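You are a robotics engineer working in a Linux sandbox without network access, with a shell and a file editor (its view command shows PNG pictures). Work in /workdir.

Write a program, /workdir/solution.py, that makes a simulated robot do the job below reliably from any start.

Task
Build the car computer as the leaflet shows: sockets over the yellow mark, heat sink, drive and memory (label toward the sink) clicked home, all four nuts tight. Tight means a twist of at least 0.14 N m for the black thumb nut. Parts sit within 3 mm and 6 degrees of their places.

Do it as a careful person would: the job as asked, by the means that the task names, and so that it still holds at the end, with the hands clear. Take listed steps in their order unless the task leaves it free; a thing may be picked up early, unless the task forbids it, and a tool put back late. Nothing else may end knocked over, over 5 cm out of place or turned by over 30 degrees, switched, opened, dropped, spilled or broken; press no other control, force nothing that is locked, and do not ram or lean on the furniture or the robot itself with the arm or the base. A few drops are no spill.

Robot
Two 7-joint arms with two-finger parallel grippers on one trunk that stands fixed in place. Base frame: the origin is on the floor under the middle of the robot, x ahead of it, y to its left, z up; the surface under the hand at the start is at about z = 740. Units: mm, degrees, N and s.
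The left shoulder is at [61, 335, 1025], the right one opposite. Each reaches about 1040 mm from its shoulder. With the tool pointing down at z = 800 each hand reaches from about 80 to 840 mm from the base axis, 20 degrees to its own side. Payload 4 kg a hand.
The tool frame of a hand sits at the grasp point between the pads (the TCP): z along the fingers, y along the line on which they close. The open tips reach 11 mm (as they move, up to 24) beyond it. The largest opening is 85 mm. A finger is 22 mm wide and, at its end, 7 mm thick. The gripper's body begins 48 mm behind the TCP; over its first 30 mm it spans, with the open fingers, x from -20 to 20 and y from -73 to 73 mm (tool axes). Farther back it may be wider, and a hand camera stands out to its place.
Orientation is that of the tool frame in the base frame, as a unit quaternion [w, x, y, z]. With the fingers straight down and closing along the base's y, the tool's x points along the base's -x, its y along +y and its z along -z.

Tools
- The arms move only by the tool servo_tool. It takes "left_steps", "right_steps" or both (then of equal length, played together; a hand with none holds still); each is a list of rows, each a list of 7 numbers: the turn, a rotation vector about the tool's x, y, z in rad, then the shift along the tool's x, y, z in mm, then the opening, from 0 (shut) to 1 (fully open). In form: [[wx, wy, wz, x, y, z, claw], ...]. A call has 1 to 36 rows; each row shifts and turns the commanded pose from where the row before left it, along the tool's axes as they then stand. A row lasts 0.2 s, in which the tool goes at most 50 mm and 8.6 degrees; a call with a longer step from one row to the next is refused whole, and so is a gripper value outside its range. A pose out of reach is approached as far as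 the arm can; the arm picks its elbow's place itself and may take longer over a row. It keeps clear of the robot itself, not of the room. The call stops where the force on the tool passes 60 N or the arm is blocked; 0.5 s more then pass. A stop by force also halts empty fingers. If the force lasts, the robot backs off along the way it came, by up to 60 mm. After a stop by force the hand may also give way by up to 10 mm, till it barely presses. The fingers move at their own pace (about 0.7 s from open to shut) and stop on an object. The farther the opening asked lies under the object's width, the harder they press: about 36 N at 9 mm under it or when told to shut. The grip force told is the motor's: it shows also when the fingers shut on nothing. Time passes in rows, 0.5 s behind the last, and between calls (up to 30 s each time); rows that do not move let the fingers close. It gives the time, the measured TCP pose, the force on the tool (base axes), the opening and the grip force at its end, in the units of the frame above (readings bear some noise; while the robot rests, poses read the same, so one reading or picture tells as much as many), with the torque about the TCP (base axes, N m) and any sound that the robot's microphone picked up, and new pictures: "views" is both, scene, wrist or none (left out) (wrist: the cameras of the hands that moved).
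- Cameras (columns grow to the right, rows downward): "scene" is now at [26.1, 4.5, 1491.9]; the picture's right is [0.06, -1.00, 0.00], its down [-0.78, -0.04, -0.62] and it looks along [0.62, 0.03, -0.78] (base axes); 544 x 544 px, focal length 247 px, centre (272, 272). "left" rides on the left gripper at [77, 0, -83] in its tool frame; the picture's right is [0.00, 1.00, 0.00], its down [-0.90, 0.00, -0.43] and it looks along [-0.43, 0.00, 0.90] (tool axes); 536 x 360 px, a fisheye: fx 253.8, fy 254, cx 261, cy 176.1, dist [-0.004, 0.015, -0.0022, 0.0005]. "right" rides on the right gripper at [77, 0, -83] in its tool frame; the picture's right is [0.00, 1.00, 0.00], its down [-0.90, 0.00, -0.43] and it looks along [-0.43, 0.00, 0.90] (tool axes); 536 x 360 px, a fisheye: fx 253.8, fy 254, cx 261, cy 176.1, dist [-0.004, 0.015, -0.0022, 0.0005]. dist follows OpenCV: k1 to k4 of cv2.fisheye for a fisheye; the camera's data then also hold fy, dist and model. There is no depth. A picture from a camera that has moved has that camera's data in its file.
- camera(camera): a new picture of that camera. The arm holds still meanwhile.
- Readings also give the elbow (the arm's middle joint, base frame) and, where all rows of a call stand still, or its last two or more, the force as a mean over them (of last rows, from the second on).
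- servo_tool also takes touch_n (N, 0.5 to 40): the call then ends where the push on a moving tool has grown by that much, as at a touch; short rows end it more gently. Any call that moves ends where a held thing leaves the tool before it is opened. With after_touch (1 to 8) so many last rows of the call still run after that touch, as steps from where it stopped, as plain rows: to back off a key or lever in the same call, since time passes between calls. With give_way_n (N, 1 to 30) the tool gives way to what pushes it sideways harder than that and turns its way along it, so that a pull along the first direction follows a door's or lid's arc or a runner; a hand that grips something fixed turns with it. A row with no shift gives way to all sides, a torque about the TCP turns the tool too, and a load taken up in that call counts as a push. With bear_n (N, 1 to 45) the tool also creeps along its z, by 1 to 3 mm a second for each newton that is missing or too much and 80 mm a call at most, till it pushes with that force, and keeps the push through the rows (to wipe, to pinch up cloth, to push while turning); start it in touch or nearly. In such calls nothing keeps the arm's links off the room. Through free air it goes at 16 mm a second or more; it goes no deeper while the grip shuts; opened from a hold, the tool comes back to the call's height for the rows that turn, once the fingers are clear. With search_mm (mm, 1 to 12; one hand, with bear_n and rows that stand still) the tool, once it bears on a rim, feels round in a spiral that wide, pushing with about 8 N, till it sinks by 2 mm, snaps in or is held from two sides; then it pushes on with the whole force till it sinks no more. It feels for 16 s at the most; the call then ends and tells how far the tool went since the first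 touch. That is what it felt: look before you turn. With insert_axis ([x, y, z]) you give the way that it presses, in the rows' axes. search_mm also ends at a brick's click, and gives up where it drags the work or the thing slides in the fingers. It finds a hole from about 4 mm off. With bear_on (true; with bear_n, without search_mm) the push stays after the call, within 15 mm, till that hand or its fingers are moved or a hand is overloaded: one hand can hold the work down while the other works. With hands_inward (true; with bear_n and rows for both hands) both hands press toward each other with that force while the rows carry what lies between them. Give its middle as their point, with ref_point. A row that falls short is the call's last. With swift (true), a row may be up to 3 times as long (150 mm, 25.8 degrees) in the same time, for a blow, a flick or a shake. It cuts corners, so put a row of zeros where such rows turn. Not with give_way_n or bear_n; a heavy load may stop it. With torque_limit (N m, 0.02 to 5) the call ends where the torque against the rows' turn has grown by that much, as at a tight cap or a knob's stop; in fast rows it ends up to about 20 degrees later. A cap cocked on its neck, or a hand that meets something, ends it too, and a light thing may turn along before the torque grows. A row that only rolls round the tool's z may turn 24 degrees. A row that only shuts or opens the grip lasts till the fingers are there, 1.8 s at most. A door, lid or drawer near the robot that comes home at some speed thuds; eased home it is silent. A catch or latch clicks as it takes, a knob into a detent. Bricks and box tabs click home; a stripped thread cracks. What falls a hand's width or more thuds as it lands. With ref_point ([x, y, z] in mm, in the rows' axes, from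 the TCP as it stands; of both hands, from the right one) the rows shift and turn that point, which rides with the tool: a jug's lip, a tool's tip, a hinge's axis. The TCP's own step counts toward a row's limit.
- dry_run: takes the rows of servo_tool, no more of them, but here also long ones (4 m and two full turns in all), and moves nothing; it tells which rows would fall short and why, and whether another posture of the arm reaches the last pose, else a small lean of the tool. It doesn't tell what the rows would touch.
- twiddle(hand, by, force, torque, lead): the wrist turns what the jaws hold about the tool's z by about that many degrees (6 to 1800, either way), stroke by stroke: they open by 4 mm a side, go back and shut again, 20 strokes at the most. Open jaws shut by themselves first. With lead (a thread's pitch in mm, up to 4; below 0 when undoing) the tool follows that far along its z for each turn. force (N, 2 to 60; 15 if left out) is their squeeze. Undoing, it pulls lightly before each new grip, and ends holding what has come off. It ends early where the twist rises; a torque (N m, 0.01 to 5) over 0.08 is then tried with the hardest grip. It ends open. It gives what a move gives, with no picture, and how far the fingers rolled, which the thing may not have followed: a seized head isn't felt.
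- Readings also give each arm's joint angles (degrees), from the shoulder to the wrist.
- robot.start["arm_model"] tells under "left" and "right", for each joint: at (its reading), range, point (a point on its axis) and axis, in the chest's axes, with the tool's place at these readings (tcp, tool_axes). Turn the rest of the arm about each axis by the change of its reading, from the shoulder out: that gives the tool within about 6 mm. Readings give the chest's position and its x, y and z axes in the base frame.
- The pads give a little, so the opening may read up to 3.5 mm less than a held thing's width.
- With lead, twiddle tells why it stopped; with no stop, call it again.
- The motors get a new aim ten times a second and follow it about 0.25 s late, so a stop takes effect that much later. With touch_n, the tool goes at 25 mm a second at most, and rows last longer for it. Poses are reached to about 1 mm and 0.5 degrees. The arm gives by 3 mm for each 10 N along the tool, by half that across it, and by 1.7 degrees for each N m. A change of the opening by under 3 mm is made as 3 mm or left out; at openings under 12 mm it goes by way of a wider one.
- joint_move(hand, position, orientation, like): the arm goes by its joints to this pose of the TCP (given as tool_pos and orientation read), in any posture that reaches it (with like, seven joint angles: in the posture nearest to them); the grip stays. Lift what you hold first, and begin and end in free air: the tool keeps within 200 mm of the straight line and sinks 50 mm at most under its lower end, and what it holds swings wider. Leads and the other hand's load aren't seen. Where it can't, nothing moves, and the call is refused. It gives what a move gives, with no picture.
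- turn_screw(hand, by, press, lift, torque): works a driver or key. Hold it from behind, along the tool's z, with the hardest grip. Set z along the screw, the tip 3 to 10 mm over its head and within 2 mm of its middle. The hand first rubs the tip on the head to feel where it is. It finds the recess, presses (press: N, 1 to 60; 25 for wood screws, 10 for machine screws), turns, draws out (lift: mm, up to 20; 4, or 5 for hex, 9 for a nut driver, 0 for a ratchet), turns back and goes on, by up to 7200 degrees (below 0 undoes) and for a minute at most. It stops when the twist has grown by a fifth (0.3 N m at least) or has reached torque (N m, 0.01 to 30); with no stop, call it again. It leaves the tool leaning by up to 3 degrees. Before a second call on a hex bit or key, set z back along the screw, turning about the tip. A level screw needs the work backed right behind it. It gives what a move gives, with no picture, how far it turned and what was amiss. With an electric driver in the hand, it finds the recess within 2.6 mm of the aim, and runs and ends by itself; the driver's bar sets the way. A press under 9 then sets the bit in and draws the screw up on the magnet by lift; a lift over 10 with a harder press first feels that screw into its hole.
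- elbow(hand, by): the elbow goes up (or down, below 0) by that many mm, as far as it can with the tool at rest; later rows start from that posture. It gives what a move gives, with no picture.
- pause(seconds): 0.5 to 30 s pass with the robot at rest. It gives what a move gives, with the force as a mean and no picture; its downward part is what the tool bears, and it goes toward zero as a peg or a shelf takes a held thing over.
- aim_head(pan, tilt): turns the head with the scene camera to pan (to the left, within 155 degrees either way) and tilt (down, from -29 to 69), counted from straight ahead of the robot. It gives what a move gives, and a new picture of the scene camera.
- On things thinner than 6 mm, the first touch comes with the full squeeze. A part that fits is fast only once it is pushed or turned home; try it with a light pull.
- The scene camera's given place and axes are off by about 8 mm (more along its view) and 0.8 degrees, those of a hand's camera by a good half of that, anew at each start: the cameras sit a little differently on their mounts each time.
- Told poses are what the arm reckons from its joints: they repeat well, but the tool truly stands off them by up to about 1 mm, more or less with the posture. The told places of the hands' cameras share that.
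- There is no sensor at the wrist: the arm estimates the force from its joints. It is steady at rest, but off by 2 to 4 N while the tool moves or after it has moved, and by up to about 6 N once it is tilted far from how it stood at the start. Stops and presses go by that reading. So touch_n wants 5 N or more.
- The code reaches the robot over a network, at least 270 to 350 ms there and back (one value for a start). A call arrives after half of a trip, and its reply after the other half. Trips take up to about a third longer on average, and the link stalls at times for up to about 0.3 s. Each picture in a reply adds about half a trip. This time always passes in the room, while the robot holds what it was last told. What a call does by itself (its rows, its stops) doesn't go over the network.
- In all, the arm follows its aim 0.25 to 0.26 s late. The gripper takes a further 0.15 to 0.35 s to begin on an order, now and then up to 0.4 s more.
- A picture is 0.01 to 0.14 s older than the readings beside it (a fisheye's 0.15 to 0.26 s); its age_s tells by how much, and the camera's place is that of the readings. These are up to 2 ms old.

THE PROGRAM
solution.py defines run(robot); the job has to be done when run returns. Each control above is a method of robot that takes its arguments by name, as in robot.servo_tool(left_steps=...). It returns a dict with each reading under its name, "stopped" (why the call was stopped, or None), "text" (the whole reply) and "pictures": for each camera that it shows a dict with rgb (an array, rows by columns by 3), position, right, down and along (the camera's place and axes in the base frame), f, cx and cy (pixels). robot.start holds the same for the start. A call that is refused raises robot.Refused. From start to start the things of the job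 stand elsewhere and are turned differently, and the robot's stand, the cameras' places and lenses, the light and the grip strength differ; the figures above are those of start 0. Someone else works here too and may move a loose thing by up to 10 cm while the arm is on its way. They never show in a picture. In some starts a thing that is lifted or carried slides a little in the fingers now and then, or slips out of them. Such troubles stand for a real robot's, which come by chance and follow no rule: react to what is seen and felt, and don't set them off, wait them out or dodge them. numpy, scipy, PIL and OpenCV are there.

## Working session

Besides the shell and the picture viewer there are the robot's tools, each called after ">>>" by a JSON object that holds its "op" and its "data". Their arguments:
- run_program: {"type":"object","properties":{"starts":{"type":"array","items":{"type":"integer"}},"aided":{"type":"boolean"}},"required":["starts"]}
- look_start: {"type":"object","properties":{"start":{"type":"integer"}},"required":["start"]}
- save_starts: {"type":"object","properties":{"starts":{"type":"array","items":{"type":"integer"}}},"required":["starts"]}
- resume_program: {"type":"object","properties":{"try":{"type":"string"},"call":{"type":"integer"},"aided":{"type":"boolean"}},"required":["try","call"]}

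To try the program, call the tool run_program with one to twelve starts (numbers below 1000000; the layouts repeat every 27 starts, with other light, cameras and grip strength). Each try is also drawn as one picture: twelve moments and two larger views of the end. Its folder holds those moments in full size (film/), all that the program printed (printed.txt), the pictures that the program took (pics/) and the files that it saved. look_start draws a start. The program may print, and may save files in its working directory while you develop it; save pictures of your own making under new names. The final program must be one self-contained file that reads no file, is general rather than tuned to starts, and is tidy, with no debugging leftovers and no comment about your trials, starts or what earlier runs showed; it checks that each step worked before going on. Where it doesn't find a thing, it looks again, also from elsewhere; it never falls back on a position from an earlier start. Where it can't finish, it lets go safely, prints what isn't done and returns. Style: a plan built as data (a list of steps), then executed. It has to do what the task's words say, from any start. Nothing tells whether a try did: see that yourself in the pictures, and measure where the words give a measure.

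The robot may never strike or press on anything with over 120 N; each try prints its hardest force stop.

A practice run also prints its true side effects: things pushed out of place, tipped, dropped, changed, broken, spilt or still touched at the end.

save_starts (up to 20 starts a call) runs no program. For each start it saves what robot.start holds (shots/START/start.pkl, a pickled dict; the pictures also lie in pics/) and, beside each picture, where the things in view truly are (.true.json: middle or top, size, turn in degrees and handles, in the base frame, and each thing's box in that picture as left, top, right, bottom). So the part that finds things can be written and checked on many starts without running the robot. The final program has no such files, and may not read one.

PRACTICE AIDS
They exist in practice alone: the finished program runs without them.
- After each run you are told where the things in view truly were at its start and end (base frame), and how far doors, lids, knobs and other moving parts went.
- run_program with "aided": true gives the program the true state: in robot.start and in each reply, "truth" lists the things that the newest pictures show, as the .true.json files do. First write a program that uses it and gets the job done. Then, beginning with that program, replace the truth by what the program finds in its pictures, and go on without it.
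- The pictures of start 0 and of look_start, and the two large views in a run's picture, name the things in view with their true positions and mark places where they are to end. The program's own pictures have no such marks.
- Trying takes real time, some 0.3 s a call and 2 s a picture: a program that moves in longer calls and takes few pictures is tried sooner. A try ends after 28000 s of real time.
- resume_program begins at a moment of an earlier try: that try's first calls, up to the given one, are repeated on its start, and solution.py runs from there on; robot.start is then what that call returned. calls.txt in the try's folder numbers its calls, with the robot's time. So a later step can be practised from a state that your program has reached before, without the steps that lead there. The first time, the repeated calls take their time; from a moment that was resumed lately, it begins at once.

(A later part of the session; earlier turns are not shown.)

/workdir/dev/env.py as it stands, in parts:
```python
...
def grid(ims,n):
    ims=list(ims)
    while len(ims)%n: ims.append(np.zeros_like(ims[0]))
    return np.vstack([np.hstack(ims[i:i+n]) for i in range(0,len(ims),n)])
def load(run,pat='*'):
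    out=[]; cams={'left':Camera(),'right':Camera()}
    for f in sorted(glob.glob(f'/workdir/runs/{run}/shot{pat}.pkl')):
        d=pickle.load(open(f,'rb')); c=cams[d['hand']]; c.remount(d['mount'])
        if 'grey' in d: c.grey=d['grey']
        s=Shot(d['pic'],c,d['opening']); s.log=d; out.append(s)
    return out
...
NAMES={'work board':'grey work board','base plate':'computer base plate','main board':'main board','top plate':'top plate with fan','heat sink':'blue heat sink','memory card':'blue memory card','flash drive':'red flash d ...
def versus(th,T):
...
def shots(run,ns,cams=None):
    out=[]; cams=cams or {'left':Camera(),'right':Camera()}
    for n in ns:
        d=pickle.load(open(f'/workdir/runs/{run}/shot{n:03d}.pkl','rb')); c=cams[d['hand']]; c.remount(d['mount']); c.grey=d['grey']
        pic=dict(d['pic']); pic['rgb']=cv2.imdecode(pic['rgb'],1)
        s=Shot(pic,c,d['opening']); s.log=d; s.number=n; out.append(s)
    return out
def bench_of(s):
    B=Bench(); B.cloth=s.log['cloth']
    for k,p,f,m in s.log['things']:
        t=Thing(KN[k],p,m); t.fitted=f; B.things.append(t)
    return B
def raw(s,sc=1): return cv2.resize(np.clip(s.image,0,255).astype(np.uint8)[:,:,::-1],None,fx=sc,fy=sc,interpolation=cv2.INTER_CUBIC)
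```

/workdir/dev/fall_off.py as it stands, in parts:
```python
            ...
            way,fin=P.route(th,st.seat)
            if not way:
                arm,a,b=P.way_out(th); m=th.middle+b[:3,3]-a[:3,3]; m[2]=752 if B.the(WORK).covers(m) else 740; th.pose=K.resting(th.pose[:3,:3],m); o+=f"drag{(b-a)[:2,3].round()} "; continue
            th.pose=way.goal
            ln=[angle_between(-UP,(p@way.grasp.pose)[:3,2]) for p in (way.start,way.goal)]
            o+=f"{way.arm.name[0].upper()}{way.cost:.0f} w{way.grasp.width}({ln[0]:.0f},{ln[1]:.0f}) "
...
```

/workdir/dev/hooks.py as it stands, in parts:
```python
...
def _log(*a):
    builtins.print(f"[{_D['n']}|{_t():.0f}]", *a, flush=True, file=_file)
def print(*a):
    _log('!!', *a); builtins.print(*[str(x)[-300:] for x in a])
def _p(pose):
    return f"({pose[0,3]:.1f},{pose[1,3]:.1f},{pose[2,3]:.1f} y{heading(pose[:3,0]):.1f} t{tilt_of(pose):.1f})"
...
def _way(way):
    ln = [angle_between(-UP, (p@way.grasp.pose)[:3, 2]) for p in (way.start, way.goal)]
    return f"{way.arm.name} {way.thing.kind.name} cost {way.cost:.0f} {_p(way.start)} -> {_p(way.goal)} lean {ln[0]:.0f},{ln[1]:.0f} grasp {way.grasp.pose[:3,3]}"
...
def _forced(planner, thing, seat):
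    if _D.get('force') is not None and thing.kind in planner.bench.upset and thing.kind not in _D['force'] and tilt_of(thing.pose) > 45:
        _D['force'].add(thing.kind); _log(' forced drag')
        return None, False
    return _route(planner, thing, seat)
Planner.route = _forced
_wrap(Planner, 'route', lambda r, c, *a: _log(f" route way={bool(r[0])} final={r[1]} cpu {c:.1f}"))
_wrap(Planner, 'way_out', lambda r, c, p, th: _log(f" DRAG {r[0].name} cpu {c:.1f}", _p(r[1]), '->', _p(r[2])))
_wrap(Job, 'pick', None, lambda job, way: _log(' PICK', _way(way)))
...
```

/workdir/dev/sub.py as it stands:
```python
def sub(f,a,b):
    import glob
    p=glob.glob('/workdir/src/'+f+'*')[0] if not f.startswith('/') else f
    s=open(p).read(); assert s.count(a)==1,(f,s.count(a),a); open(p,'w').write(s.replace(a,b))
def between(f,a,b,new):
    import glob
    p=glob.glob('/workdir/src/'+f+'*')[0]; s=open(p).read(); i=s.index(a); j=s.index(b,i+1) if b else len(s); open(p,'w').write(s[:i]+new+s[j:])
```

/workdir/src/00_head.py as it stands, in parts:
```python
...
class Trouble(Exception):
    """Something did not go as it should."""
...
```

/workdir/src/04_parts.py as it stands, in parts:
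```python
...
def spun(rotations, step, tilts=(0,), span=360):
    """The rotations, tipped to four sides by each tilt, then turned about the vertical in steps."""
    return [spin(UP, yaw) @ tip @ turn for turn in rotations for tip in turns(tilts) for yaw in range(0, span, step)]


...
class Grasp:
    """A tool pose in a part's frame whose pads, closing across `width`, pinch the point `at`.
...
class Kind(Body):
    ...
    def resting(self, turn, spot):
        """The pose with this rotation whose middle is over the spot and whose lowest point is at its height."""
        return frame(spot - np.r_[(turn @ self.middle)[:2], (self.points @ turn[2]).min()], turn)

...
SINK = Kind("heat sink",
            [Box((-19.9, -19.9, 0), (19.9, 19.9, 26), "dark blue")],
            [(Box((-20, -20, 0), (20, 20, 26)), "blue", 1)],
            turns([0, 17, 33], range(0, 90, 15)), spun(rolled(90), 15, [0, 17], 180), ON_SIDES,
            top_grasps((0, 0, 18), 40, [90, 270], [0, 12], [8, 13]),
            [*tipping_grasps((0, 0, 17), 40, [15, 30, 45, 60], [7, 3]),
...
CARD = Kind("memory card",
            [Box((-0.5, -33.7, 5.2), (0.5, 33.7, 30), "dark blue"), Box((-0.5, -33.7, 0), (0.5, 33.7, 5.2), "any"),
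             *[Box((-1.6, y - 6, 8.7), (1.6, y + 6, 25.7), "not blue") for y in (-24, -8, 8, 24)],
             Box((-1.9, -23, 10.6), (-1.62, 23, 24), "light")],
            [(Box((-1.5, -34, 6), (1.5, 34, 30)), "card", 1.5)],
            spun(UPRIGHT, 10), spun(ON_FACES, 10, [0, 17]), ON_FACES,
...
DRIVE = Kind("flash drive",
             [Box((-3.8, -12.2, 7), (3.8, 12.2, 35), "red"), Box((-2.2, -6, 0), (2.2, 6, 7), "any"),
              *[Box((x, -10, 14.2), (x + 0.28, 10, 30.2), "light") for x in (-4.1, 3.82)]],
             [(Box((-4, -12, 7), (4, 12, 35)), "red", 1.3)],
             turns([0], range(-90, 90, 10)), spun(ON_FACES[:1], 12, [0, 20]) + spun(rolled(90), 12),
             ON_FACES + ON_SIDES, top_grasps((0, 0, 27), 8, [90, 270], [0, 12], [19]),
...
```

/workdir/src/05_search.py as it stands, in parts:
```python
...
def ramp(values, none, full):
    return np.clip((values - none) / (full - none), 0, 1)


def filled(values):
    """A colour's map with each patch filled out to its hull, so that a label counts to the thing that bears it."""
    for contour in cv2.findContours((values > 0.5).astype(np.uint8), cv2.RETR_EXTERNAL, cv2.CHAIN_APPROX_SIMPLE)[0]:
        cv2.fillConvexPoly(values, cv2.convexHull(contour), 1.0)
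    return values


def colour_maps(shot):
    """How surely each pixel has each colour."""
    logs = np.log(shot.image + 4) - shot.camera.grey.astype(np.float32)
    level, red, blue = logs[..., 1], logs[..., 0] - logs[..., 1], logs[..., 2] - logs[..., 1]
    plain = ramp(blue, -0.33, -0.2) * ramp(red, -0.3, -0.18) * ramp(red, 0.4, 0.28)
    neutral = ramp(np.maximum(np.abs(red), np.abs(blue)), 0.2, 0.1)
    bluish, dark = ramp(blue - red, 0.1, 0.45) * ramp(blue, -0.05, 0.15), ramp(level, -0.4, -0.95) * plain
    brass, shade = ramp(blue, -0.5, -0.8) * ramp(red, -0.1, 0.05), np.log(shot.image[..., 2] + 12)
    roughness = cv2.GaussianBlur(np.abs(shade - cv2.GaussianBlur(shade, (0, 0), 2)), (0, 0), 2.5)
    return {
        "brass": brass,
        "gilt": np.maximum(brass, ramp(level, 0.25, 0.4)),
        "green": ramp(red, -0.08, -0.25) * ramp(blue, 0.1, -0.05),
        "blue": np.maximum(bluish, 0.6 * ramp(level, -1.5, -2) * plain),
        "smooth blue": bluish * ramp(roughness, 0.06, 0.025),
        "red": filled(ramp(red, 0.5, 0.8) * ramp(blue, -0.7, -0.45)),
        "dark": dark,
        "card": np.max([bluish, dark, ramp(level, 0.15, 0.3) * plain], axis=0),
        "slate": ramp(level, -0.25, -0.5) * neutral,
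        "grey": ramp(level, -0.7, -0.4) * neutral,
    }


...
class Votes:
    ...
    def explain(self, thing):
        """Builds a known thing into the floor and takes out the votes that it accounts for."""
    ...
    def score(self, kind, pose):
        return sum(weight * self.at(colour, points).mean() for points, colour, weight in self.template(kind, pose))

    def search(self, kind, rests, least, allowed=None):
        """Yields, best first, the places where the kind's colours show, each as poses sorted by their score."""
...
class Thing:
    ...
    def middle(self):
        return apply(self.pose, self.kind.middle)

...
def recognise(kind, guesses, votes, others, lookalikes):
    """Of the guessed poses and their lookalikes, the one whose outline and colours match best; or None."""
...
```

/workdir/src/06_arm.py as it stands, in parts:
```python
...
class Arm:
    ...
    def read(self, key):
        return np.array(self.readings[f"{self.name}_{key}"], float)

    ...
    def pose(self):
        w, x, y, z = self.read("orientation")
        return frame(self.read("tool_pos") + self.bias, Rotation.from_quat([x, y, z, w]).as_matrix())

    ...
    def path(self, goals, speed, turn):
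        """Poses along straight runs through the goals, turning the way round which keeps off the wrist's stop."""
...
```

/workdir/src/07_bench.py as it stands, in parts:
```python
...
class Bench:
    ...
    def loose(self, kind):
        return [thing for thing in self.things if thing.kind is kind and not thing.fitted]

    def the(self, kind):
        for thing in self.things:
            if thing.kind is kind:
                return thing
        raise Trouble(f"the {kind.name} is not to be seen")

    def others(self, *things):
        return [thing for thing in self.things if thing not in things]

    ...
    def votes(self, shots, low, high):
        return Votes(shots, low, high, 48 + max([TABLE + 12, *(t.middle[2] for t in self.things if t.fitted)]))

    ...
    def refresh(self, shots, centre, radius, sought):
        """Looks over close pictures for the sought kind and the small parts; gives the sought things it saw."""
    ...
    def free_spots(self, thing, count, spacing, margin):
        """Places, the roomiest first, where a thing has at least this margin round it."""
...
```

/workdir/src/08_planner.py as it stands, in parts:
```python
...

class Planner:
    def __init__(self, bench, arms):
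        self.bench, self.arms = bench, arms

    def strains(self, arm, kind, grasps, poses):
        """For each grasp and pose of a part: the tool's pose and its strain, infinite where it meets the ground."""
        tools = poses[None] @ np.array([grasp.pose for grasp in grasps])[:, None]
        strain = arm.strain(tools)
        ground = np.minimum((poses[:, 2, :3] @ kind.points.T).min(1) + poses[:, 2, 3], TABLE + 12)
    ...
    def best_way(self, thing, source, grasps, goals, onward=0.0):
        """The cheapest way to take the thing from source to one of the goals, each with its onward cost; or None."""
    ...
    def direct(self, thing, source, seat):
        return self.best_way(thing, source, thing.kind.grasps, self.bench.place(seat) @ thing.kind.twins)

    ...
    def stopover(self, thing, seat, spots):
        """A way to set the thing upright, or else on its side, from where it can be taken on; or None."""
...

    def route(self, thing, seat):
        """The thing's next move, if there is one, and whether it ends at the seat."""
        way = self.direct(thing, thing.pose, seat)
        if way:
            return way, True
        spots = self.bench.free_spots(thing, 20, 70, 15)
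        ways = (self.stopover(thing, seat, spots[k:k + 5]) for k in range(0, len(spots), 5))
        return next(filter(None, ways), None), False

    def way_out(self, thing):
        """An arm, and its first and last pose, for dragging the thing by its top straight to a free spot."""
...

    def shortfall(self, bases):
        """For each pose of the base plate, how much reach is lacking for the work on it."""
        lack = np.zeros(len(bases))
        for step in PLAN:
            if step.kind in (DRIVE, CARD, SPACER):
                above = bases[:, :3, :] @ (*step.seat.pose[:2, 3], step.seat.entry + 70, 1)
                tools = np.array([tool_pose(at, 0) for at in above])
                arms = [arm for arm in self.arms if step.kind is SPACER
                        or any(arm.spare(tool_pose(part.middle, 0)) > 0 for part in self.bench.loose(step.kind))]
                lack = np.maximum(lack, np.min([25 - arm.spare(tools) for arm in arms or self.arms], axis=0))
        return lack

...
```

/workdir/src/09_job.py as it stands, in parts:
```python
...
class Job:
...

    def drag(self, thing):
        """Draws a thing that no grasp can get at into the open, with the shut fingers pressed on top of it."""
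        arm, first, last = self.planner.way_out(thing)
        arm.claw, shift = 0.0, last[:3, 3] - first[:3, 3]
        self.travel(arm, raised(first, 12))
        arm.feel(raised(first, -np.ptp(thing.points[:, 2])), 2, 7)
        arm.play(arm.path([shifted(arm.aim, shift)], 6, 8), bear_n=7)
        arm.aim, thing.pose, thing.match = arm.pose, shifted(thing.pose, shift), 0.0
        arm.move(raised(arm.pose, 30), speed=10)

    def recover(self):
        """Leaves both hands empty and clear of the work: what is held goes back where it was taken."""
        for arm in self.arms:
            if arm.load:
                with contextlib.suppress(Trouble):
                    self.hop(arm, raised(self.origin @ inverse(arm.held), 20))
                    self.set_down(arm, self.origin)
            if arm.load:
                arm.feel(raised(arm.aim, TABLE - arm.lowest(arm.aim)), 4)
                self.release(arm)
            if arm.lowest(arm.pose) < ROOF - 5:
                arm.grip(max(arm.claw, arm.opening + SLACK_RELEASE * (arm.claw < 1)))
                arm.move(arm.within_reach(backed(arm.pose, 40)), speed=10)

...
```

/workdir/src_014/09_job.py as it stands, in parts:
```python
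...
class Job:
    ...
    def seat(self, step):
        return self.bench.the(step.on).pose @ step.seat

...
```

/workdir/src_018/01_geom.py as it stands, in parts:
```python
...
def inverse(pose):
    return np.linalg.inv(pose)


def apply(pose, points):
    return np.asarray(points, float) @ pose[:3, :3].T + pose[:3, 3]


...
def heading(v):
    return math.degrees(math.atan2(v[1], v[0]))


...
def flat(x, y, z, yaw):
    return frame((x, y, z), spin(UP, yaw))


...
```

```bash
cd /workdir; for s in 16 23; do echo "#### $s"; sed -n '/DROPPED memory/,$p' runs/019_start$s/log.txt | grep -E 'refresh|stock #|!!|  memory|DRAG|route|PICK|measure #[0-9]* memory|DROPPED' | cut -c1-175 | head -24; done; for s in 7 11; do echo "#### $s"; sed -n '/DROPPED [mf]/,$p' runs/019_start$s/log.txt | grep -E 'refresh|stock #|!!|  memory|DRAG|route|PICK|measure #[0-9]* memory|DROPPED' | cut -c1-175 | head -6; done
```

```text
#### 16
[287|602]  DROPPED memory card [602.9 119.1 877.5]
[287|602] !! memory: dropped on purpose
[317|659]  refresh #81,82,83,84,85 cpu 11.6 | loose {'he': 0, 'sp': 5, 'th': 4}
[354|718] stock #86-97 cpu 20 cloth 2
[354|718]        memory card(608.6,106.7,756.1 y-87.5 t90.4) m0.92 vs[0,-1,-2 y-77.0 T91]
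[370|769]  refresh #98,99,100,101,102 cpu 10.6 memory card(608.7,107.0,756.9 y-100.5 t92.4) m1.08 vs[0,-1,-2 y-77.0 T91] | loose {'he': 0, 'sp': 4, 'th': 4}
[370|769]  route way=False final=False cpu 0.1
[370|769]  DRAG left cpu 0.2 (626.2,110.9,785.3 y-90.0 t180.0) -> (414.5,110.6,785.3 y-90.0 t180.0)
[391|830]  refresh #103,104,105,106,107 cpu 5.3 | loose {'he': 0, 'sp': 4, 'th': 4}
[428|882] stock #108-119 cpu 15 cloth 2
[428|882]        memory card(607.1,107.0,756.4 y-89.5 t90.3) m0.95 vs[-0,-1,-2 y-77.0 T91]
[444|926]  refresh #120,121,122,123,124 cpu 9.3 memory card(607.3,107.8,756.9 y-100.1 t90.4) m1.07 vs[-0,-0,-1 y-77.0 T91] | loose {'he': 0, 'sp': 4, 'th': 4}
[444|926]  route way=False final=False cpu 0.1
[444|926]  DRAG left cpu 0.2 (624.9,111.3,783.3 y-90.0 t180.0) -> (414.5,110.7,783.3 y-90.0 t180.0)
[464|983]  refresh #125,126,127,128,129 cpu 6.3 | loose {'he': 0, 'sp': 4, 'th': 4}
[501|1036] stock #130-141 cpu 16 cloth 1
[501|1036]        memory card(604.8,106.9,757.5 y-16.3 t89.8) m0.90 vs[0,-2,-0 y-78.0 T91]
[517|1082]  refresh #142,143,144,145,146 cpu 10.0 memory card(604.6,108.2,756.8 y-110.9 t93.5) m1.09 vs[0,-1,-2 y-78.0 T91] | loose {'he': 0, 'sp': 4, 'th': 4}
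[517|1082]  route way=False final=False cpu 0.1
[517|1082]  DRAG left cpu 0.2 (622.2,111.8,784.9 y-90.0 t180.0) -> (414.4,110.7,784.9 y-90.0 t180.0)
[537|1142]  refresh #147,148,149,150,151 cpu 7.9 | loose {'he': 0, 'sp': 4, 'th': 4}
[574|1198] stock #152-163 cpu 14 cloth 0
[574|1198]        memory card(603.0,108.3,755.6 y-89.6 t90.3) m0.92 vs[-0,-1,-2 y-78.0 T91]
[590|1244]  refresh #164,165,166,167,168 cpu 8.5 memory card(603.3,108.5,756.3 y-91.9 t90.3) m1.03 vs[0,-1,-2 y-78.0 T91] | loose {'he': 0, 'sp': 4, 'th': 4}
#### 23
[331|703]  DROPPED memory card [593.2  83.9 876. ]
[331|703] !! memory: dropped on purpose
[361|761]  refresh #84,85,86,87,88 cpu 13.0 | loose {'he': 0, 'sp': 4, 'th': 4}
[398|822] stock #89-100 cpu 16 cloth 3
[398|822]        memory card(608.5,89.3,753.1 y-22.5 t89.9) m1.37 vs[-0,-1,-1 y-109.0 T90]
[414|869]  refresh #101,102,103,104,105 cpu 10.2 memory card(535.1,-22.3,758.0 y-38.8 t90.1) m0.91 vs[-73,-108,4 y-109.0 T90] | loose {'he': 0, 'sp': 4, 'th': 4}
[430|911]  refresh #106,107,108,109,110 cpu 10.7 memory card(609.3,89.6,753.3 y5.7 t89.3) m1.20 vs[0,-0,-0 y-109.0 T90] | loose {'he': 0, 'sp': 4, 'th': 4}
[446|955]  refresh #111,112,113,114,115 cpu 9.7 memory card(570.8,-25.5,758.0 y-147.3 t89.8) m0.87 vs[-67,-110,4 y-109.0 T90] | loose {'he': 0, 'sp': 4, 'th': 4}
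[462|997]  refresh #116,117,118,119,120 cpu 10.2 memory card(609.2,89.4,753.4 y62.0 t90.0) m1.26 vs[0,-1,-0 y-109.0 T90] | loose {'he': 0, 'sp': 4, 'th': 4}
[478|1041]  refresh #121,122,123,124,125 cpu 10.5 memory card(535.9,-8.2,758.4 y-17.4 t90.3) m0.92 vs[-72,-93,4 y-109.0 T90] | loose {'he': 0, 'sp': 4, 'th': 4}
[494|1083]  refresh #126,127,128,129,130 cpu 11.7 memory card(609.3,89.5,753.2 y9.9 t89.6) m1.19 vs[0,-0,-1 y-109.0 T90] | loose {'he': 0, 'sp': 5, 'th': 4}
[510|1128]  refresh #131,132,133,134,135 cpu 10.4 memory card(536.2,-20.6,758.1 y-123.7 t90.0) m0.83 vs[-72,-106,4 y-109.0 T90] | loose {'he': 0, 'sp': 5, 'th': 4}
[510|1128] !! memory: the memory card could not be taken
[541|1202]  refresh #141,142,143,144,145 cpu 10.2 memory card(609.3,89.4,753.5 y143.4 t90.4) m1.25 vs[0,-1,-0 y-109.0 T90] | loose {'he': 0, 'sp': 4, 'th': 4}
[557|1246]  refresh #146,147,148,149,150 cpu 10.1 memory card(534.2,-32.9,752.5 y104.2 t90.1) m0.90 vs[-74,-118,-1 y-109.0 T90] | loose {'he': 0, 'sp': 4, 'th': 4}
[573|1287]  refresh #151,152,153,154,155 cpu 9.0 memory card(609.2,89.3,753.9 y151.4 t90.8) m1.32 vs[0,-1,-0 y-109.0 T90] | loose {'he': 0, 'sp': 4, 'th': 4}
[589|1329]  refresh #156,157,158,159,160 cpu 9.1 memory card(535.4,17.2,754.0 y-34.0 t90.0) m0.85 vs[-73,-68,0 y-109.0 T90] | loose {'he': 0, 'sp': 4, 'th': 4}
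[604|1369]  refresh #161,162,163,164,165 cpu 7.4 memory card(608.2,89.6,753.3 y81.2 t90.0) m1.46 vs[-1,-0,-1 y-109.0 T90] | loose {'he': 0, 'sp': 4, 'th': 4}
[619|1407]  refresh #166,167,168,169,170 cpu 9.6 memory card(534.5,-29.9,752.8 y-77.9 t89.9) m0.85 vs[-74,-115,-1 y-109.0 T90] | loose {'he': 0, 'sp': 4, 'th': 4}
[635|1448]  refresh #171,172,173,174,175 cpu 9.2 memory card(609.6,89.7,752.9 y44.4 t89.8) m1.27 vs[1,-0,-1 y-109.0 T90] | loose {'he': 0, 'sp': 4, 'th': 4}
[651|1490]  refresh #176,177,178,179,180 cpu 10.2 memory card(534.3,-30.5,752.9 y-94.8 t90.0) m0.93 vs[-74,-116,-1 y-109.0 T90] | loose {'he': 0, 'sp': 4, 'th': 4}
[651|1490] !! memory: the memory card could not be taken
[682|1563]  refresh #186,187,188,189,190 cpu 11.2 memory card(609.4,89.6,753.3 y74.3 t90.0) m1.23 vs[1,-0,-1 y-109.0 T90] | loose {'he': 0, 'sp': 4, 'th': 4}
[698|1607]  refresh #191,192,193,194,195 cpu 11.8 memory card(530.1,-8.0,752.5 y23.9 t90.2) m0.89 vs[-78,-93,-2 y-109.0 T90] | loose {'he': 0, 'sp': 4, 'th': 4}
#### 7
[301|628]  DROPPED memory card [618.3  50.5 876.5]
[301|628] !! memory: dropped on purpose
[331|685]  refresh #81,82,83,84,85 cpu 10.4 memory card(650.4,9.4,760.9 y-178.7 t104.1) m1.30 vs[-0,1,-1 y-87.0 T104] | loose {'he': 0, 'sp': 4, 'th': 6}
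[346|725]  refresh #86,87,88,89,90 cpu 10.7 memory card(650.5,9.5,761.8 y179.6 t106.0) m1.35 vs[-0,1,-0 y-87.0 T104] | loose {'he': 0, 'sp': 4, 'th': 6}
[346|725]  route way=False final=False cpu 0.1
[346|725] !! memory: the fingers cannot get at the memory card
#### 11
[176|326]  DROPPED flash drive [635.  -12.7 879.5]
[176|326] !! drive: dropped on purpose
[207|384]  refresh #49,50,51,52,53 cpu 4.3 | loose {'he': 0, 'sp': 4, 'th': 4}
[245|435] stock #54-65 cpu 17 cloth 0
[245|435]        memory card(618.3,216.8,751.3 y0.2 t0.1) m0.79 vs[0,-0,-2 y-90.0 T0]
[245|435] !! drive: no loose flash drive is to be seen
```

```bash
cd /workdir; cat > /tmp/a.py <<'E'
exec(open('/workdir/dev/env.py').read())
ims=[]
for run,ns,K in ((16,range(81,86),CARD),(23,range(101,106),CARD),(7,range(86,91),CARD)):
    r=f'019_start{run}'
    S=shots(r,ns); c=np.array(S[-1].log['truth'][NAMES[K.name]][0]['centre'],float)
    for s in S: ims.append(cv2.resize(raw(s),(400,269),interpolation=cv2.INTER_AREA))
    ims.append(ims[-1]*0)
cv2.imwrite('/workdir/v/a.png',grid(ims,3))
E
python /tmp/a.py; grep -A9 -m1 DRAG runs/019_start16/log.txt | cut -c1-200
```

```text
[370|769]  DRAG left cpu 0.2 (626.2,110.9,785.3 y-90.0 t180.0) -> (414.5,110.6,785.3 y-90.0 t180.0)
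[371|787]   l servo 30 [625.9 111.2 796.7] j[-2. 58. 70.] l0 e1273 F [-0.9 -0.9  1. ] w0.0 
[372|790]   l servo 12 touch_n=7 [626.5 111.  782.7] j[-2. 56. 70.] l0 e1266 F [-0.3 -1.1  1.4] w0.0 stopped in row 11 (left hand): TOUCH; the commanded pose now lies on the row's line, as far along a
[373|792]   l servo 4 touch_n=7 [626.5 111.  782.7] j[-2. 56. 70.] l0 e1266 F [ 0.1 -0.9  1.2] w0.0 stopped in row 4 (left hand): TOUCH; the commanded pose now lies on the row's line, as far along as 
[374|800]   l servo 36 bear_n=7 [418.  110.4 762.9] j[-0. 28. 59.] l1 e1350 F [ 4.4 -0.3  7. ] w0.0 
[375|801]   l servo 1 bear_n=7 [418.  110.4 762.9] j[-0. 28. 59.] l1 e1350 F [ 4.4 -0.4  7.2] w0.0 
[376|803]   l servo 4 [414.3 110.8 790. ] j[-0. 32. 59.] l0 e1365 F [-1.  -0.4  0.4] w0.0 
[391|830]  refresh #103,104,105,106,107 cpu 5.3 | loose {'he': 0, 'sp': 4, 'th': 4}
[428|882] stock #108-119 cpu 15 cloth 2
[428|882]        work board(614.6,10.8,752.0 y0.0 t0.0) m1.01 vs[-1,-1,-1 y-90.0 T0]
```

View /workdir/v/a.png

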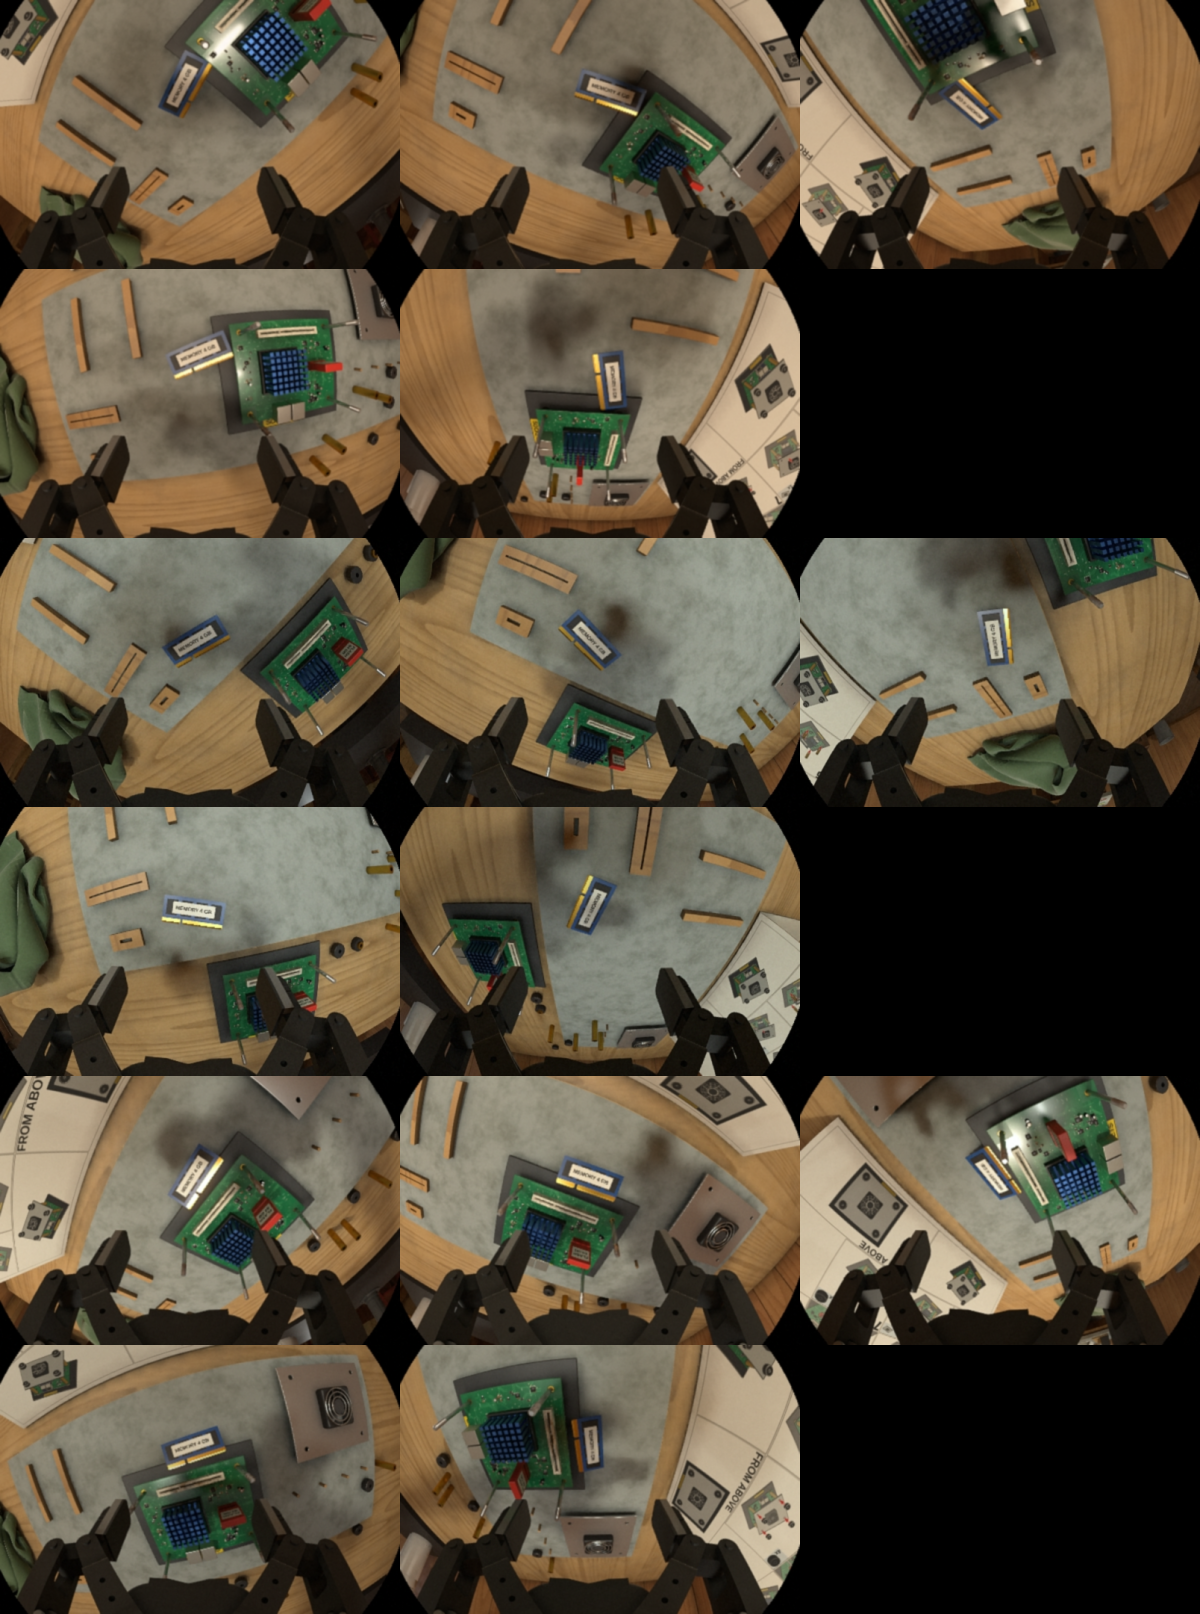

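```bash
cd /workdir; cat > /tmp/b.py <<'E'
exec(open('/workdir/dev/env.py').read())
K=CARD
for run,ns in (('019_start23',range(101,106)),('019_start23',range(84,89)),('019_start16',range(81,86)),('019_start16',range(98,103))):
    S=shots(run,ns); B=bench_of(S[-1]); T=S[-1].log['truth'][NAMES[K.name]]; c=np.array(T[0]['centre'],float)
    B.upset={K}
    V=B.votes(S,c[:2]-166,c[:2]+166); oth=B.others(*B.loose(K))
    for t in oth: V.explain(t)
    cell=V.cell(c); print(run,c,V.colours['card'][cell[0]-12:cell[0]+13,cell[1],cell[2]].round(1))
    for gs in itertools.islice(V.search(K,K.rests+K.tumbles,0.3,B.within_field),7):
        t=recognise(K,gs,V,oth,K.lookalikes)
        print('  ',apply(gs[0],K.middle).round(),gs[0][2,:3].round(1),round(V.score(K,gs[0]),2), (versus(t,T),round(V.score(K,t.pose),2)) if t else None)
    cv2.imwrite(f'/workdir/v/m{run[-2:]}{ns[0]}.png',np.hstack([cv2.resize((V.colours['card'][:,:,k]*255).astype(np.uint8),None,fx=2,fy=2) for k in (2,3,4,5)]))
cv2.imwrite('/workdir/v/a.png',np.vstack([cv2.imread(f'/workdir/v/m{n}.png') for n in ('23101','2384','1681')]))
E
python /tmp/b.py
```

```text
019_start23 [623.  85. 754.] [0.  0.  0.  0.1 0.1 0.2 0.  0.  0.4 0.9 0.3 0.4 0.4 0.2 0.2 0.3 0.4 0.9 0.9 0.2 0.2 0.2 0.2 0.1 0.1]
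   [554.  24. 753.] [ 1. -0.  0.] 1.24 ('0.70(550,30)', np.float32(1.01))
   [554. -11. 753.] [-1.  0.  0.] 1.2 ('0.90(551,-17)', np.float32(1.12))
   [554.  59. 753.] [ 1. -0.  0.] 1.07 ('0.71(551,57)', np.float32(1.05))
   [552. -46. 753.] [-1.  0.  0.] 1.05 ('0.70(545,-41)', np.float32(0.94))
   [484.  74. 758.] [-1.  0.  0.] 0.9 ('0.64(499,83)', np.float32(0.9))
   [462.  16. 771.] [0. 0. 1.] 0.74 ('0.78(463,7)', np.float32(0.71))
   [507.  19. 792.] [-1.   0.   0.3] 0.9 ('0.83(514,26)', np.float32(0.77))
019_start23 [623.  85. 754.] [0.1 0.2 0.2 0.2 0.3 0.2 0.  0.2 0.3 0.7 0.6 0.6 0.6 0.1 0.1 0.7 0.4 0.7 0.7 0.  0.  0.  0.  0.  0. ]
   [554.  22. 753.] [ 1. -0.  0.] 1.07 ('0.72(551,12)', np.float32(0.94))
   [554. -14. 753.] [-1.  0.  0.] 1.02 ('0.70(555,-22)', np.float32(0.86))
   [552.  56. 753.] [-1.  0.  0.] 0.98 ('0.60(551,55)', np.float32(0.88))
   [482.  74. 758.] [-1.  0.  0.] 0.93 ('0.66(491,72)', np.float32(0.86))
   [522.  74. 754.] [ 1.  -0.  -0.3] 0.92 ('0.56(517,80)', np.float32(0.83))
   [550. -48. 754.] [ 1.  -0.  -0.3] 0.87 ('0.65(549,-40)', np.float32(0.86))
   [462.   6. 771.] [0. 0. 1.] 0.73 ('0.69(461,8)', np.float32(0.64))
019_start16 [623. 111. 758.] [0.1 0.1 0.1 0.2 0.2 0.3 0.2 0.2 0.2 0.5 0.8 0.2 0.4 0.  0.  0.3 0.1 0.7 0.9 0.3 0.2 0.1 0.1 0.1 0.1]
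   [557.  85. 765.] [-1.   0.  -0.3] 0.88 ('0.60(567,78)', np.float32(0.69))
   [624.  88. 764.] [ 1.  -0.  -0.3] 0.74 ('0.47(628,84)', np.float32(0.61))
   [654. -10. 771.] [0. 0. 1.] 0.64 ('0.43(653,-21)', np.float32(0.31))
   [624. 125. 754.] [ 1. -0.  0.] 0.64 ('0.79[-2,10,-1 T90/91 y-129]', np.float32(0.56))
   [600.  45. 800.] [ 1.  -0.3  0. ] 0.62 ('0.50(600,41)', np.float32(0.62))
   [590.  95. 762.] [1.  0.3 0. ] 0.55 ('0.39(593,93)', np.float32(0.51))
   [654.  62. 771.] [0. 0. 1.] 0.55 ('0.38(652,53)', np.float32(0.37))
019_start16 [623. 111. 758.] [0.  0.  0.  0.  0.  0.  0.  0.  0.  0.6 0.8 0.3 0.6 0.4 0.1 0.6 0.5 0.7 0.9 0.3 0.1 0.1 0.  0.  0. ]
   [624. 120. 759.] [-1.  0.  0.] 0.79 ('0.97[-2,11,-2 T93/91 y-123]', np.float32(0.79))
   [577.  85. 764.] [ 1.  -0.  -0.3] 0.78 ('0.57(569,78)', np.float32(0.54))
   [654. -18. 771.] [0. 0. 1.] 0.7 ('0.49(654,-11)', np.float32(0.57))
   [624.  85. 764.] [ 1.  -0.  -0.3] 0.66 ('0.49(612,84)', np.float32(0.6))
   [600.  50. 804.] [-1.   0.   0.3] 0.65 ('0.46(607,43)', np.float32(0.58))
   [570.  15. 783.] [0. 0. 1.] 0.63 ('0.60(573,15)', np.float32(0.58))
   [654.  18. 771.] [0. 0. 1.] 0.61 ('0.32(651,17)', np.float32(0.25))
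```

View /workdir/v/a.png

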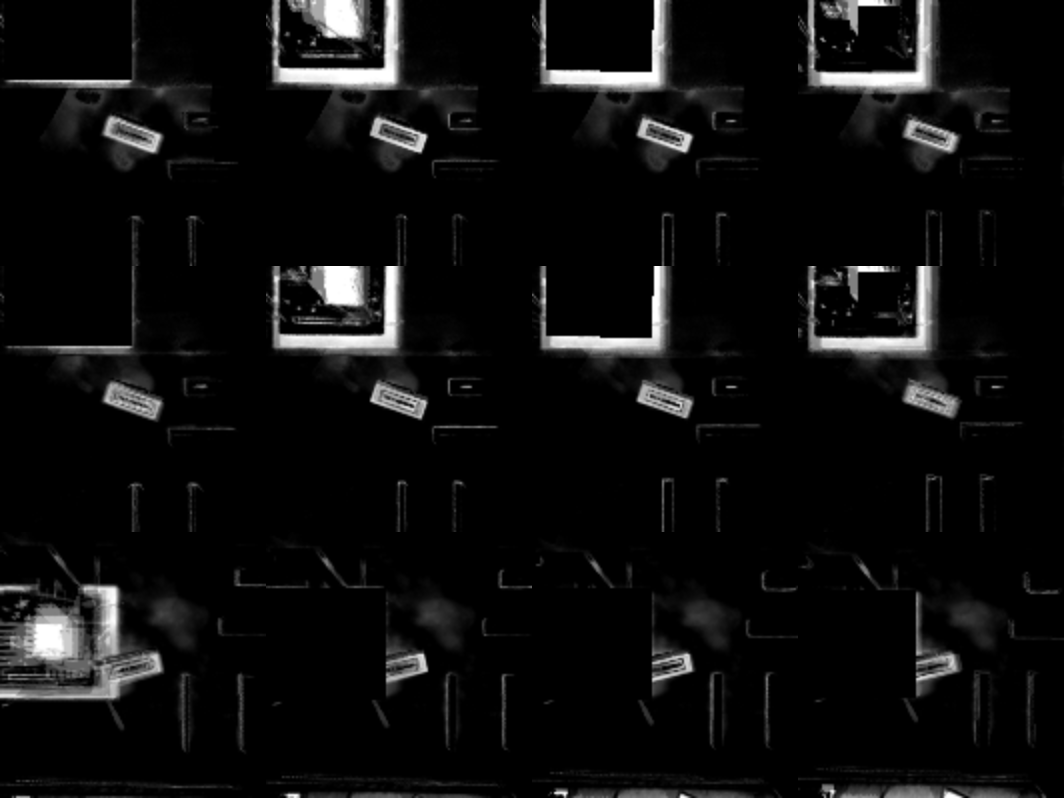

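```bash
cd /workdir; cat > dev/look_off.py <<'E'
"""All stored close looks for a kind, one per resting place: look_off.py KIND [part/of]"""
exec(open('/workdir/dev/env.py').read())
import re
K=globals()[sys.argv[1]]; part,of=map(int,(sys.argv[2] if len(sys.argv)>2 else '0/1').split('/'))
step={CARD:'memory',DRIVE:'drive',SINK:'heat sink'}[K]
cases=[]
for d in sorted(glob.glob('/workdir/runs/0*_start*')):
    run=os.path.basename(d)
    if run<'016' or not os.path.exists(d+'/log.txt'): continue
    on=False; seen=[]; upset=False
    for l in open(d+'/log.txt'):
        if '=== begin' in l: on=l.strip().endswith(step); upset=False
        if '!!' in l: upset=True
        m=re.search(r'refresh #([\d,]+)',l)
        if on and m:
            ns=[int(x) for x in m.group(1).split(',')]
            if upset and len(ns)<4: continue
            D=pickle.load(open(f'{d}/shot{ns[-1]:03d}.pkl','rb')); T=D['truth'].get(NAMES[K.name])
            if not T: continue
            c=np.array(T[0]['centre'],float); th=[p for k,p,f,m in D['things'] if k==K.name]
            if not th or math.dist(apply(th[0],K.middle)[:2],c[:2])>100 or sum(math.dist(c,o)<8 for o in seen)>=(2 if upset else 1): continue
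            seen.append(c); cases.append((run,ns,upset))
for run,ns,upset in cases[part::of]:
    if '-u' in sys.argv and not upset: continue
    S=shots(run,ns); B=bench_of(S[-1]); T=S[-1].log['truth'][NAMES[K.name]]
    if upset: B.upset={K}
    t0=time.time(); got=B.refresh(S,B.the(K).middle,60 if len(ns)<3 else 130,K)
    print(run[:3]+run[9:],ns[0],'U' if upset else '-',*(versus(g,T)+f" up{g.pose[2,:3].round(1)}" for g in got),f'{time.time()-t0:.0f}s',flush=True)
E
cat > /tmp/e.py <<'E'
exec(open('/workdir/dev/sub.py').read())
sub('05','''"card": np.max([bluish, dark, ramp(level, 0.15, 0.3) * plain], axis=0),''','''"card": np.maximum(filled(bluish.copy()), 0.4 * dark),''')
E
python /tmp/e.py; (python dev/look_off.py CARD 0/2 > /tmp/o0 & python dev/look_off.py CARD 1/2 > /tmp/o1; wait); sort /tmp/o0 /tmp/o1
```

```text
01715 50 - 0.97[-0,2,-1] up[-0.  0.  1.] 2s
0180 196 U 1.40[2,1,-2 T90/90 y93] up[-1.  0. -0.] 11s
0180 43 - 1.06[2,0,-1] up[-0.  0.  1.] 1s
0180 51 U 1.48[2,0,-2 T106/109 y179] up[ 1.  -0.  -0.3] 8s
0181 46 - 0.98[0,-1,-1] up[-0.  0.  1.] 2s
01812 54 - 1.06[-0,1,-0] up[-0.  0.  1.] 1s
01816 43 - 1.01[-0,-1,-1] up[-0.  0.  1.] 2s
01816 51 U 1.47[-0,0,-1 T84/83 y-34] up[-1.  -0.1  0.1] 12s
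01820 59 - 1.04[-1,-1,-0] up[-0. -0.  1.] 2s
01823 46 - 0.90[-1,-0,0] up[0. 0. 1.] 2s
01824 54 - 0.97[1,-1,-1] up[-0.  0.  1.] 2s
0183 57 - 1.03[-1,-0,-0] up[-0. -0.  1.] 2s
0185 46 - 1.09[1,-1,0] up[-0. -0.  1.] 1s
01916 233 U 1.34[-0,-1,-1 T92/91 y-110] up[-1.  -0.1 -0. ] 12s
01916 255 U 1.39[-0,-0,-1 T93/91 y-118] up[-1.  -0.1 -0.1] 10s
01916 370 U 1.42[-0,-1,-0 T91/91 y-105] up[-1.  -0.1 -0. ] 11s
01916 73 - 1.00[-0,-1,-1] up[-0.  0.  1.] 2s
01916 81 U 1.27[0,-1,-1 T92/91 y-109] up[-1.  -0.1 -0. ] 11s
01916 98 U 1.36[0,-1,-2 T93/91 y-115] up[-1.  -0.1 -0. ] 10s
01923 101 U 1.66[-1,-1,-1 T90/90 y47] up[-1.  0.  0.] 10s
01923 76 - 0.89[-1,0,-0] up[0. 0. 1.] 3s
01923 84 U 1.60[-0,-0,-1 T89/90 y11] up[-1.  0.  0.] 10s
0197 73 - 0.93[0,1,0] up[0. 0. 1.] 3s
0197 81 U 1.57[-0,1,-1 T104/104 y178] up[-1.   0.  -0.2] 10s
0197 86 U 1.60[-0,1,-0 T106/104 y177] up[-1.   0.  -0.3] 11s
```

```bash
cd /workdir; cat > /tmp/e.py <<'E'
exec(open('/workdir/dev/sub.py').read())
between('08','''    def route(self, thing, seat):''','''    def shortfall(''','''    def way_out(self, thing, spots):
        """A way to lift the thing just as it lies, out of a tight or uneven place, to a free spot; or None."""
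        goals = [thing.kind.resting(turn, spot) for spot in spots for turn in spun([thing.pose[:3, :3]], 45)]
        return self.best_way(thing, thing.pose, list(pinches(thing)), goals)

    def route(self, thing, seat):
        """The thing's next move, and whether it ends at the seat."""
        way = self.direct(thing, thing.pose, seat)
        if way:
            return way, True
        spots = self.bench.free_spots(thing, 20, 70, 15)
        for k in range(0, len(spots), 5):
            way = way or self.stopover(thing, seat, spots[k:k + 5])
        way = way or (spots and self.way_out(thing, spots))
        if not way:
            raise Trouble(f"the fingers cannot get at the {thing.kind.name}")
        return way, False

''')
sub('08','''class Planner:''','''def pinches(thing):
    """Upright grasps of all depths across each of the thing's axes that lies about level."""
    axes = [axis for axis in thing.pose[:3, :3].T if abs(axis[2]) < 0.5]
    for axis, side, aside, floor in itertools.product(axes, (90, -90), (0, 5, -5, 10, -10, 15, -15), range(0, 18, 2)):
        ground = flat(*thing.middle[:2], thing.points[:, 2].min(), heading(axis) + side)
        points = apply(inverse(ground), thing.points)
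        pinched = points[(np.abs(points[:, 0] - aside) < 8) & (points[:, 2] > floor + 1)]
        if len(pinched) > 3 and 0.85 * np.ptp(points[:, 1]) < np.ptp(pinched[:, 1]) < 72:
            at = (aside, (pinched[:, 1].min() + pinched[:, 1].max()) / 2, pinched[:, 2].mean())
            grasp = Grasp(at, round(np.ptp(pinched[:, 1])), 0, 0, floor + 0.2, cost=abs(aside) + 2 * floor, dip=1)
            grasp.pose, grasp.pinch = inverse(thing.pose) @ ground @ (grasp.pose, grasp.pinch)
            yield grasp


class Planner:''')
between('09','''    def drag(self, thing):''','''    def recover(self):''','')
sub('09','''            if not way:
                self.drag(thing)
                continue
''','')
sub('/workdir/dev/hooks.py','''        return None, False
''','''        return planner.way_out(thing, planner.bench.free_spots(thing, 20, 70, 15)), False
''')
sub('/workdir/dev/hooks.py','''_log(f" DRAG {r[0].name} cpu {c:.1f}", _p(r[1]), '->', _p(r[2])))''','''_log(f" WAYOUT cpu {c:.1f}", r and (_way(r), r.grasp.width, r.grasp.cost)))''')
sub('/workdir/dev/hooks.py','''lambda r, c, p, th: _log(f" WAYOUT''','''lambda r, c, p, th, sp: _log(f" WAYOUT''')
E
python /tmp/e.py; cat dev/kin_fall.py | head -50; cat dev/fall_off.py | head -50; cat dev/plan_off.py | head -40
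```

```text
"""kin_off with one kind lying flat at a free spot when its step begins."""
src=open('/workdir/dev/kin_off.py').read().rsplit("if __name__",1)[0]
src=src.replace("        r.tag=st.name\n","""        r.tag=st.name
        if st.kind is SPACER: break
        if st.kind is K:
            th=job.bench.loose(K)[0]; th.pose=K.resting(spin(UP,50*n)@ON_FACES[n%2],job.bench.free_spots(th,1,70,15)[0]); r.j6=99; r.minlim=999; r.swings=0
            pd=job.put_down
            def put(way): pd(way); way.thing.pose=way.goal; out.append(f"{way.cost:.0f}{r.q[way.arm.name].round()}")
            job.put_down=put
""")
exec(src)
K=globals()[sys.argv[1]]
for n in map(int,sys.argv[2:]): trial(n)
exec(open('/workdir/dev/plan_off.py').read().split("if __name__")[0])
name=sys.argv[1]; rng=np.random.default_rng(int(sys.argv[2]) if len(sys.argv)>2 else 0)
K=globals()[name]; st=[s for s in PLAN if s.kind is K][0]; fails=0
for i in range(24):
    job=scene([7,0,12,24,16][i%5]); B=job.bench; P=job.planner; B.the(BASE).fitted=True
    for s in PLAN[2:PLAN.index(st)]:
        t=B.loose(s.kind)[0]; t.pose=B.place(s.seat); t.fitted=True
    th=B.loose(K)[0]; spots=B.level_spots(K.size+15); spots=spots[(spots[:,0]>400)&(spots[:,0]<680)&(abs(spots[:,1])<300)]
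    tum=[t for t in K.tumbles if lies_flat(t)]
    for _ in range(300):
        sp=spots[rng.integers(len(spots))]; th.pose=K.resting(tum[rng.integers(len(tum))][:3,:3],sp)
        if sp[0]>500 and B.room(K,raised(th.pose,2),B.others(th),2)>1: break
    o=f"{sp.round()} up{th.pose[2,:3].round()} z-head {heading(th.pose[:3,2]):.0f}: "; t0=time.time()
    try:
        for k in range(7):
            way,fin=P.route(th,st.seat)
            if not way:
                arm,a,b=P.way_out(th); m=th.middle+b[:3,3]-a[:3,3]; m[2]=752 if B.the(WORK).covers(m) else 740; th.pose=K.resting(th.pose[:3,:3],m); o+=f"drag{(b-a)[:2,3].round()} "; continue
            th.pose=way.goal
            ln=[angle_between(-UP,(p@way.grasp.pose)[:3,2]) for p in (way.start,way.goal)]
            o+=f"{way.arm.name[0].upper()}{way.cost:.0f} w{way.grasp.width}({ln[0]:.0f},{ln[1]:.0f}) "
            if fin: break
        else: raise Trouble()
    except Trouble: o+='FAIL'; fails+=1
    print(o,f'{time.time()-t0:.0f}s',flush=True)
print(name,'fails',fails)
exec(open('/workdir/dev/env.py').read())
import json
class Fake:
    class Refused(Exception): pass
def scene(n):
    r=Fake(); r.start=pickle.load(open(f'/workdir/shots/{n}/start.pkl','rb')); job=Job(r); B=job.bench
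    T={}
    for f in glob.glob(f'/workdir/shots/{n}/pics/*.true.json'):
        for t in json.load(open(f))['things']: T[(t['name'],tuple(t.get('centre',())))]=t
    for t in T.values():
        K=[k for k in KN.values() if NAMES[k.name]==t['name']]
        if not K: continue
        K=K[0]; z=t["foot_top_z"][0]; c=t['centre']; tl=t['tilt']; R=spin(UP,t['yaw']+90)
        if tl in(90,180): R=R@spin((0,1,0),tl); z=740 if z<746 else 752
        elif tl:
            w=[u for u in T.values() if u['name']=='main board'][0]['centre']; wx,wy=w[0]-64,w[1]-200
            out=(-1,0,0) if abs(c[0]-(wx-140))<abs(abs(c[1]-wy)-300) else (0,np.sign(c[1]-wy),0)
            R=spin(np.cross(UP,out),tl)@R; z=740
        if K is WORK: continue
        th=Thing(K,K.resting(R,np.array([c[0],c[1],z])),1.2); B.things.append(th)
    b=B.the(BOARD).pose; B.things.append(Thing(WORK,b@frame((-64,-200,752-b[2,3]))))
    for a in job.arms: a.walls=B.walls()
    return job
if __name__=='__main__':
  for n in map(int,sys.argv[1:]) if sys.argv[1:] else range(27):
    job=scene(n); B=job.bench; P=job.planner; t0=time.time(); base=B.the(BASE); o=[f"{n}: base {base.middle[:2].round()} y{heading(base.pose[:3,0]):.0f} lack {P.shortfall(base.pose[None])[0]:.0f}"]
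    way=next(filter(None,(P.best_way(base,base.pose,BASE.grasps,[s]) for s in itertools.islice(P.sites(),25))),None)
    if way:
        way.arm.held=inverse(way.grasp.pose); path=P.low_path(way); o.append(f"-> {way.goal[:3,3].round()} {way.arm.name[0]}{way.cost:.0f} h{(path[1]@way.arm.held)[2,3]-way.goal[2,3]:.0f} lack {P.shortfall(way.goal[None])[0]:.0f}"); base.pose=way.goal
    base.fitted=True
    for st in PLAN[2:]:
        seat=B.place(st.seat); s=st.name[:2]+':'
        try:
          for i in range(5):
            arm,th=job.choose(st); way,fin=P.route(th,st.seat)
            if not way: raise Trouble()
            th.pose=way.goal
            ln=[angle_between(-UP,(p@way.grasp.pose)[:3,2]) for p in (way.start,way.goal)]
            s+=f"{way.arm.name[0].upper()}{way.cost:.0f}"+(f"({ln[0]:.0f},{ln[1]:.0f})" if max(ln)>3 else '')
            if fin: th.pose=seat; th.fitted=True; break
```

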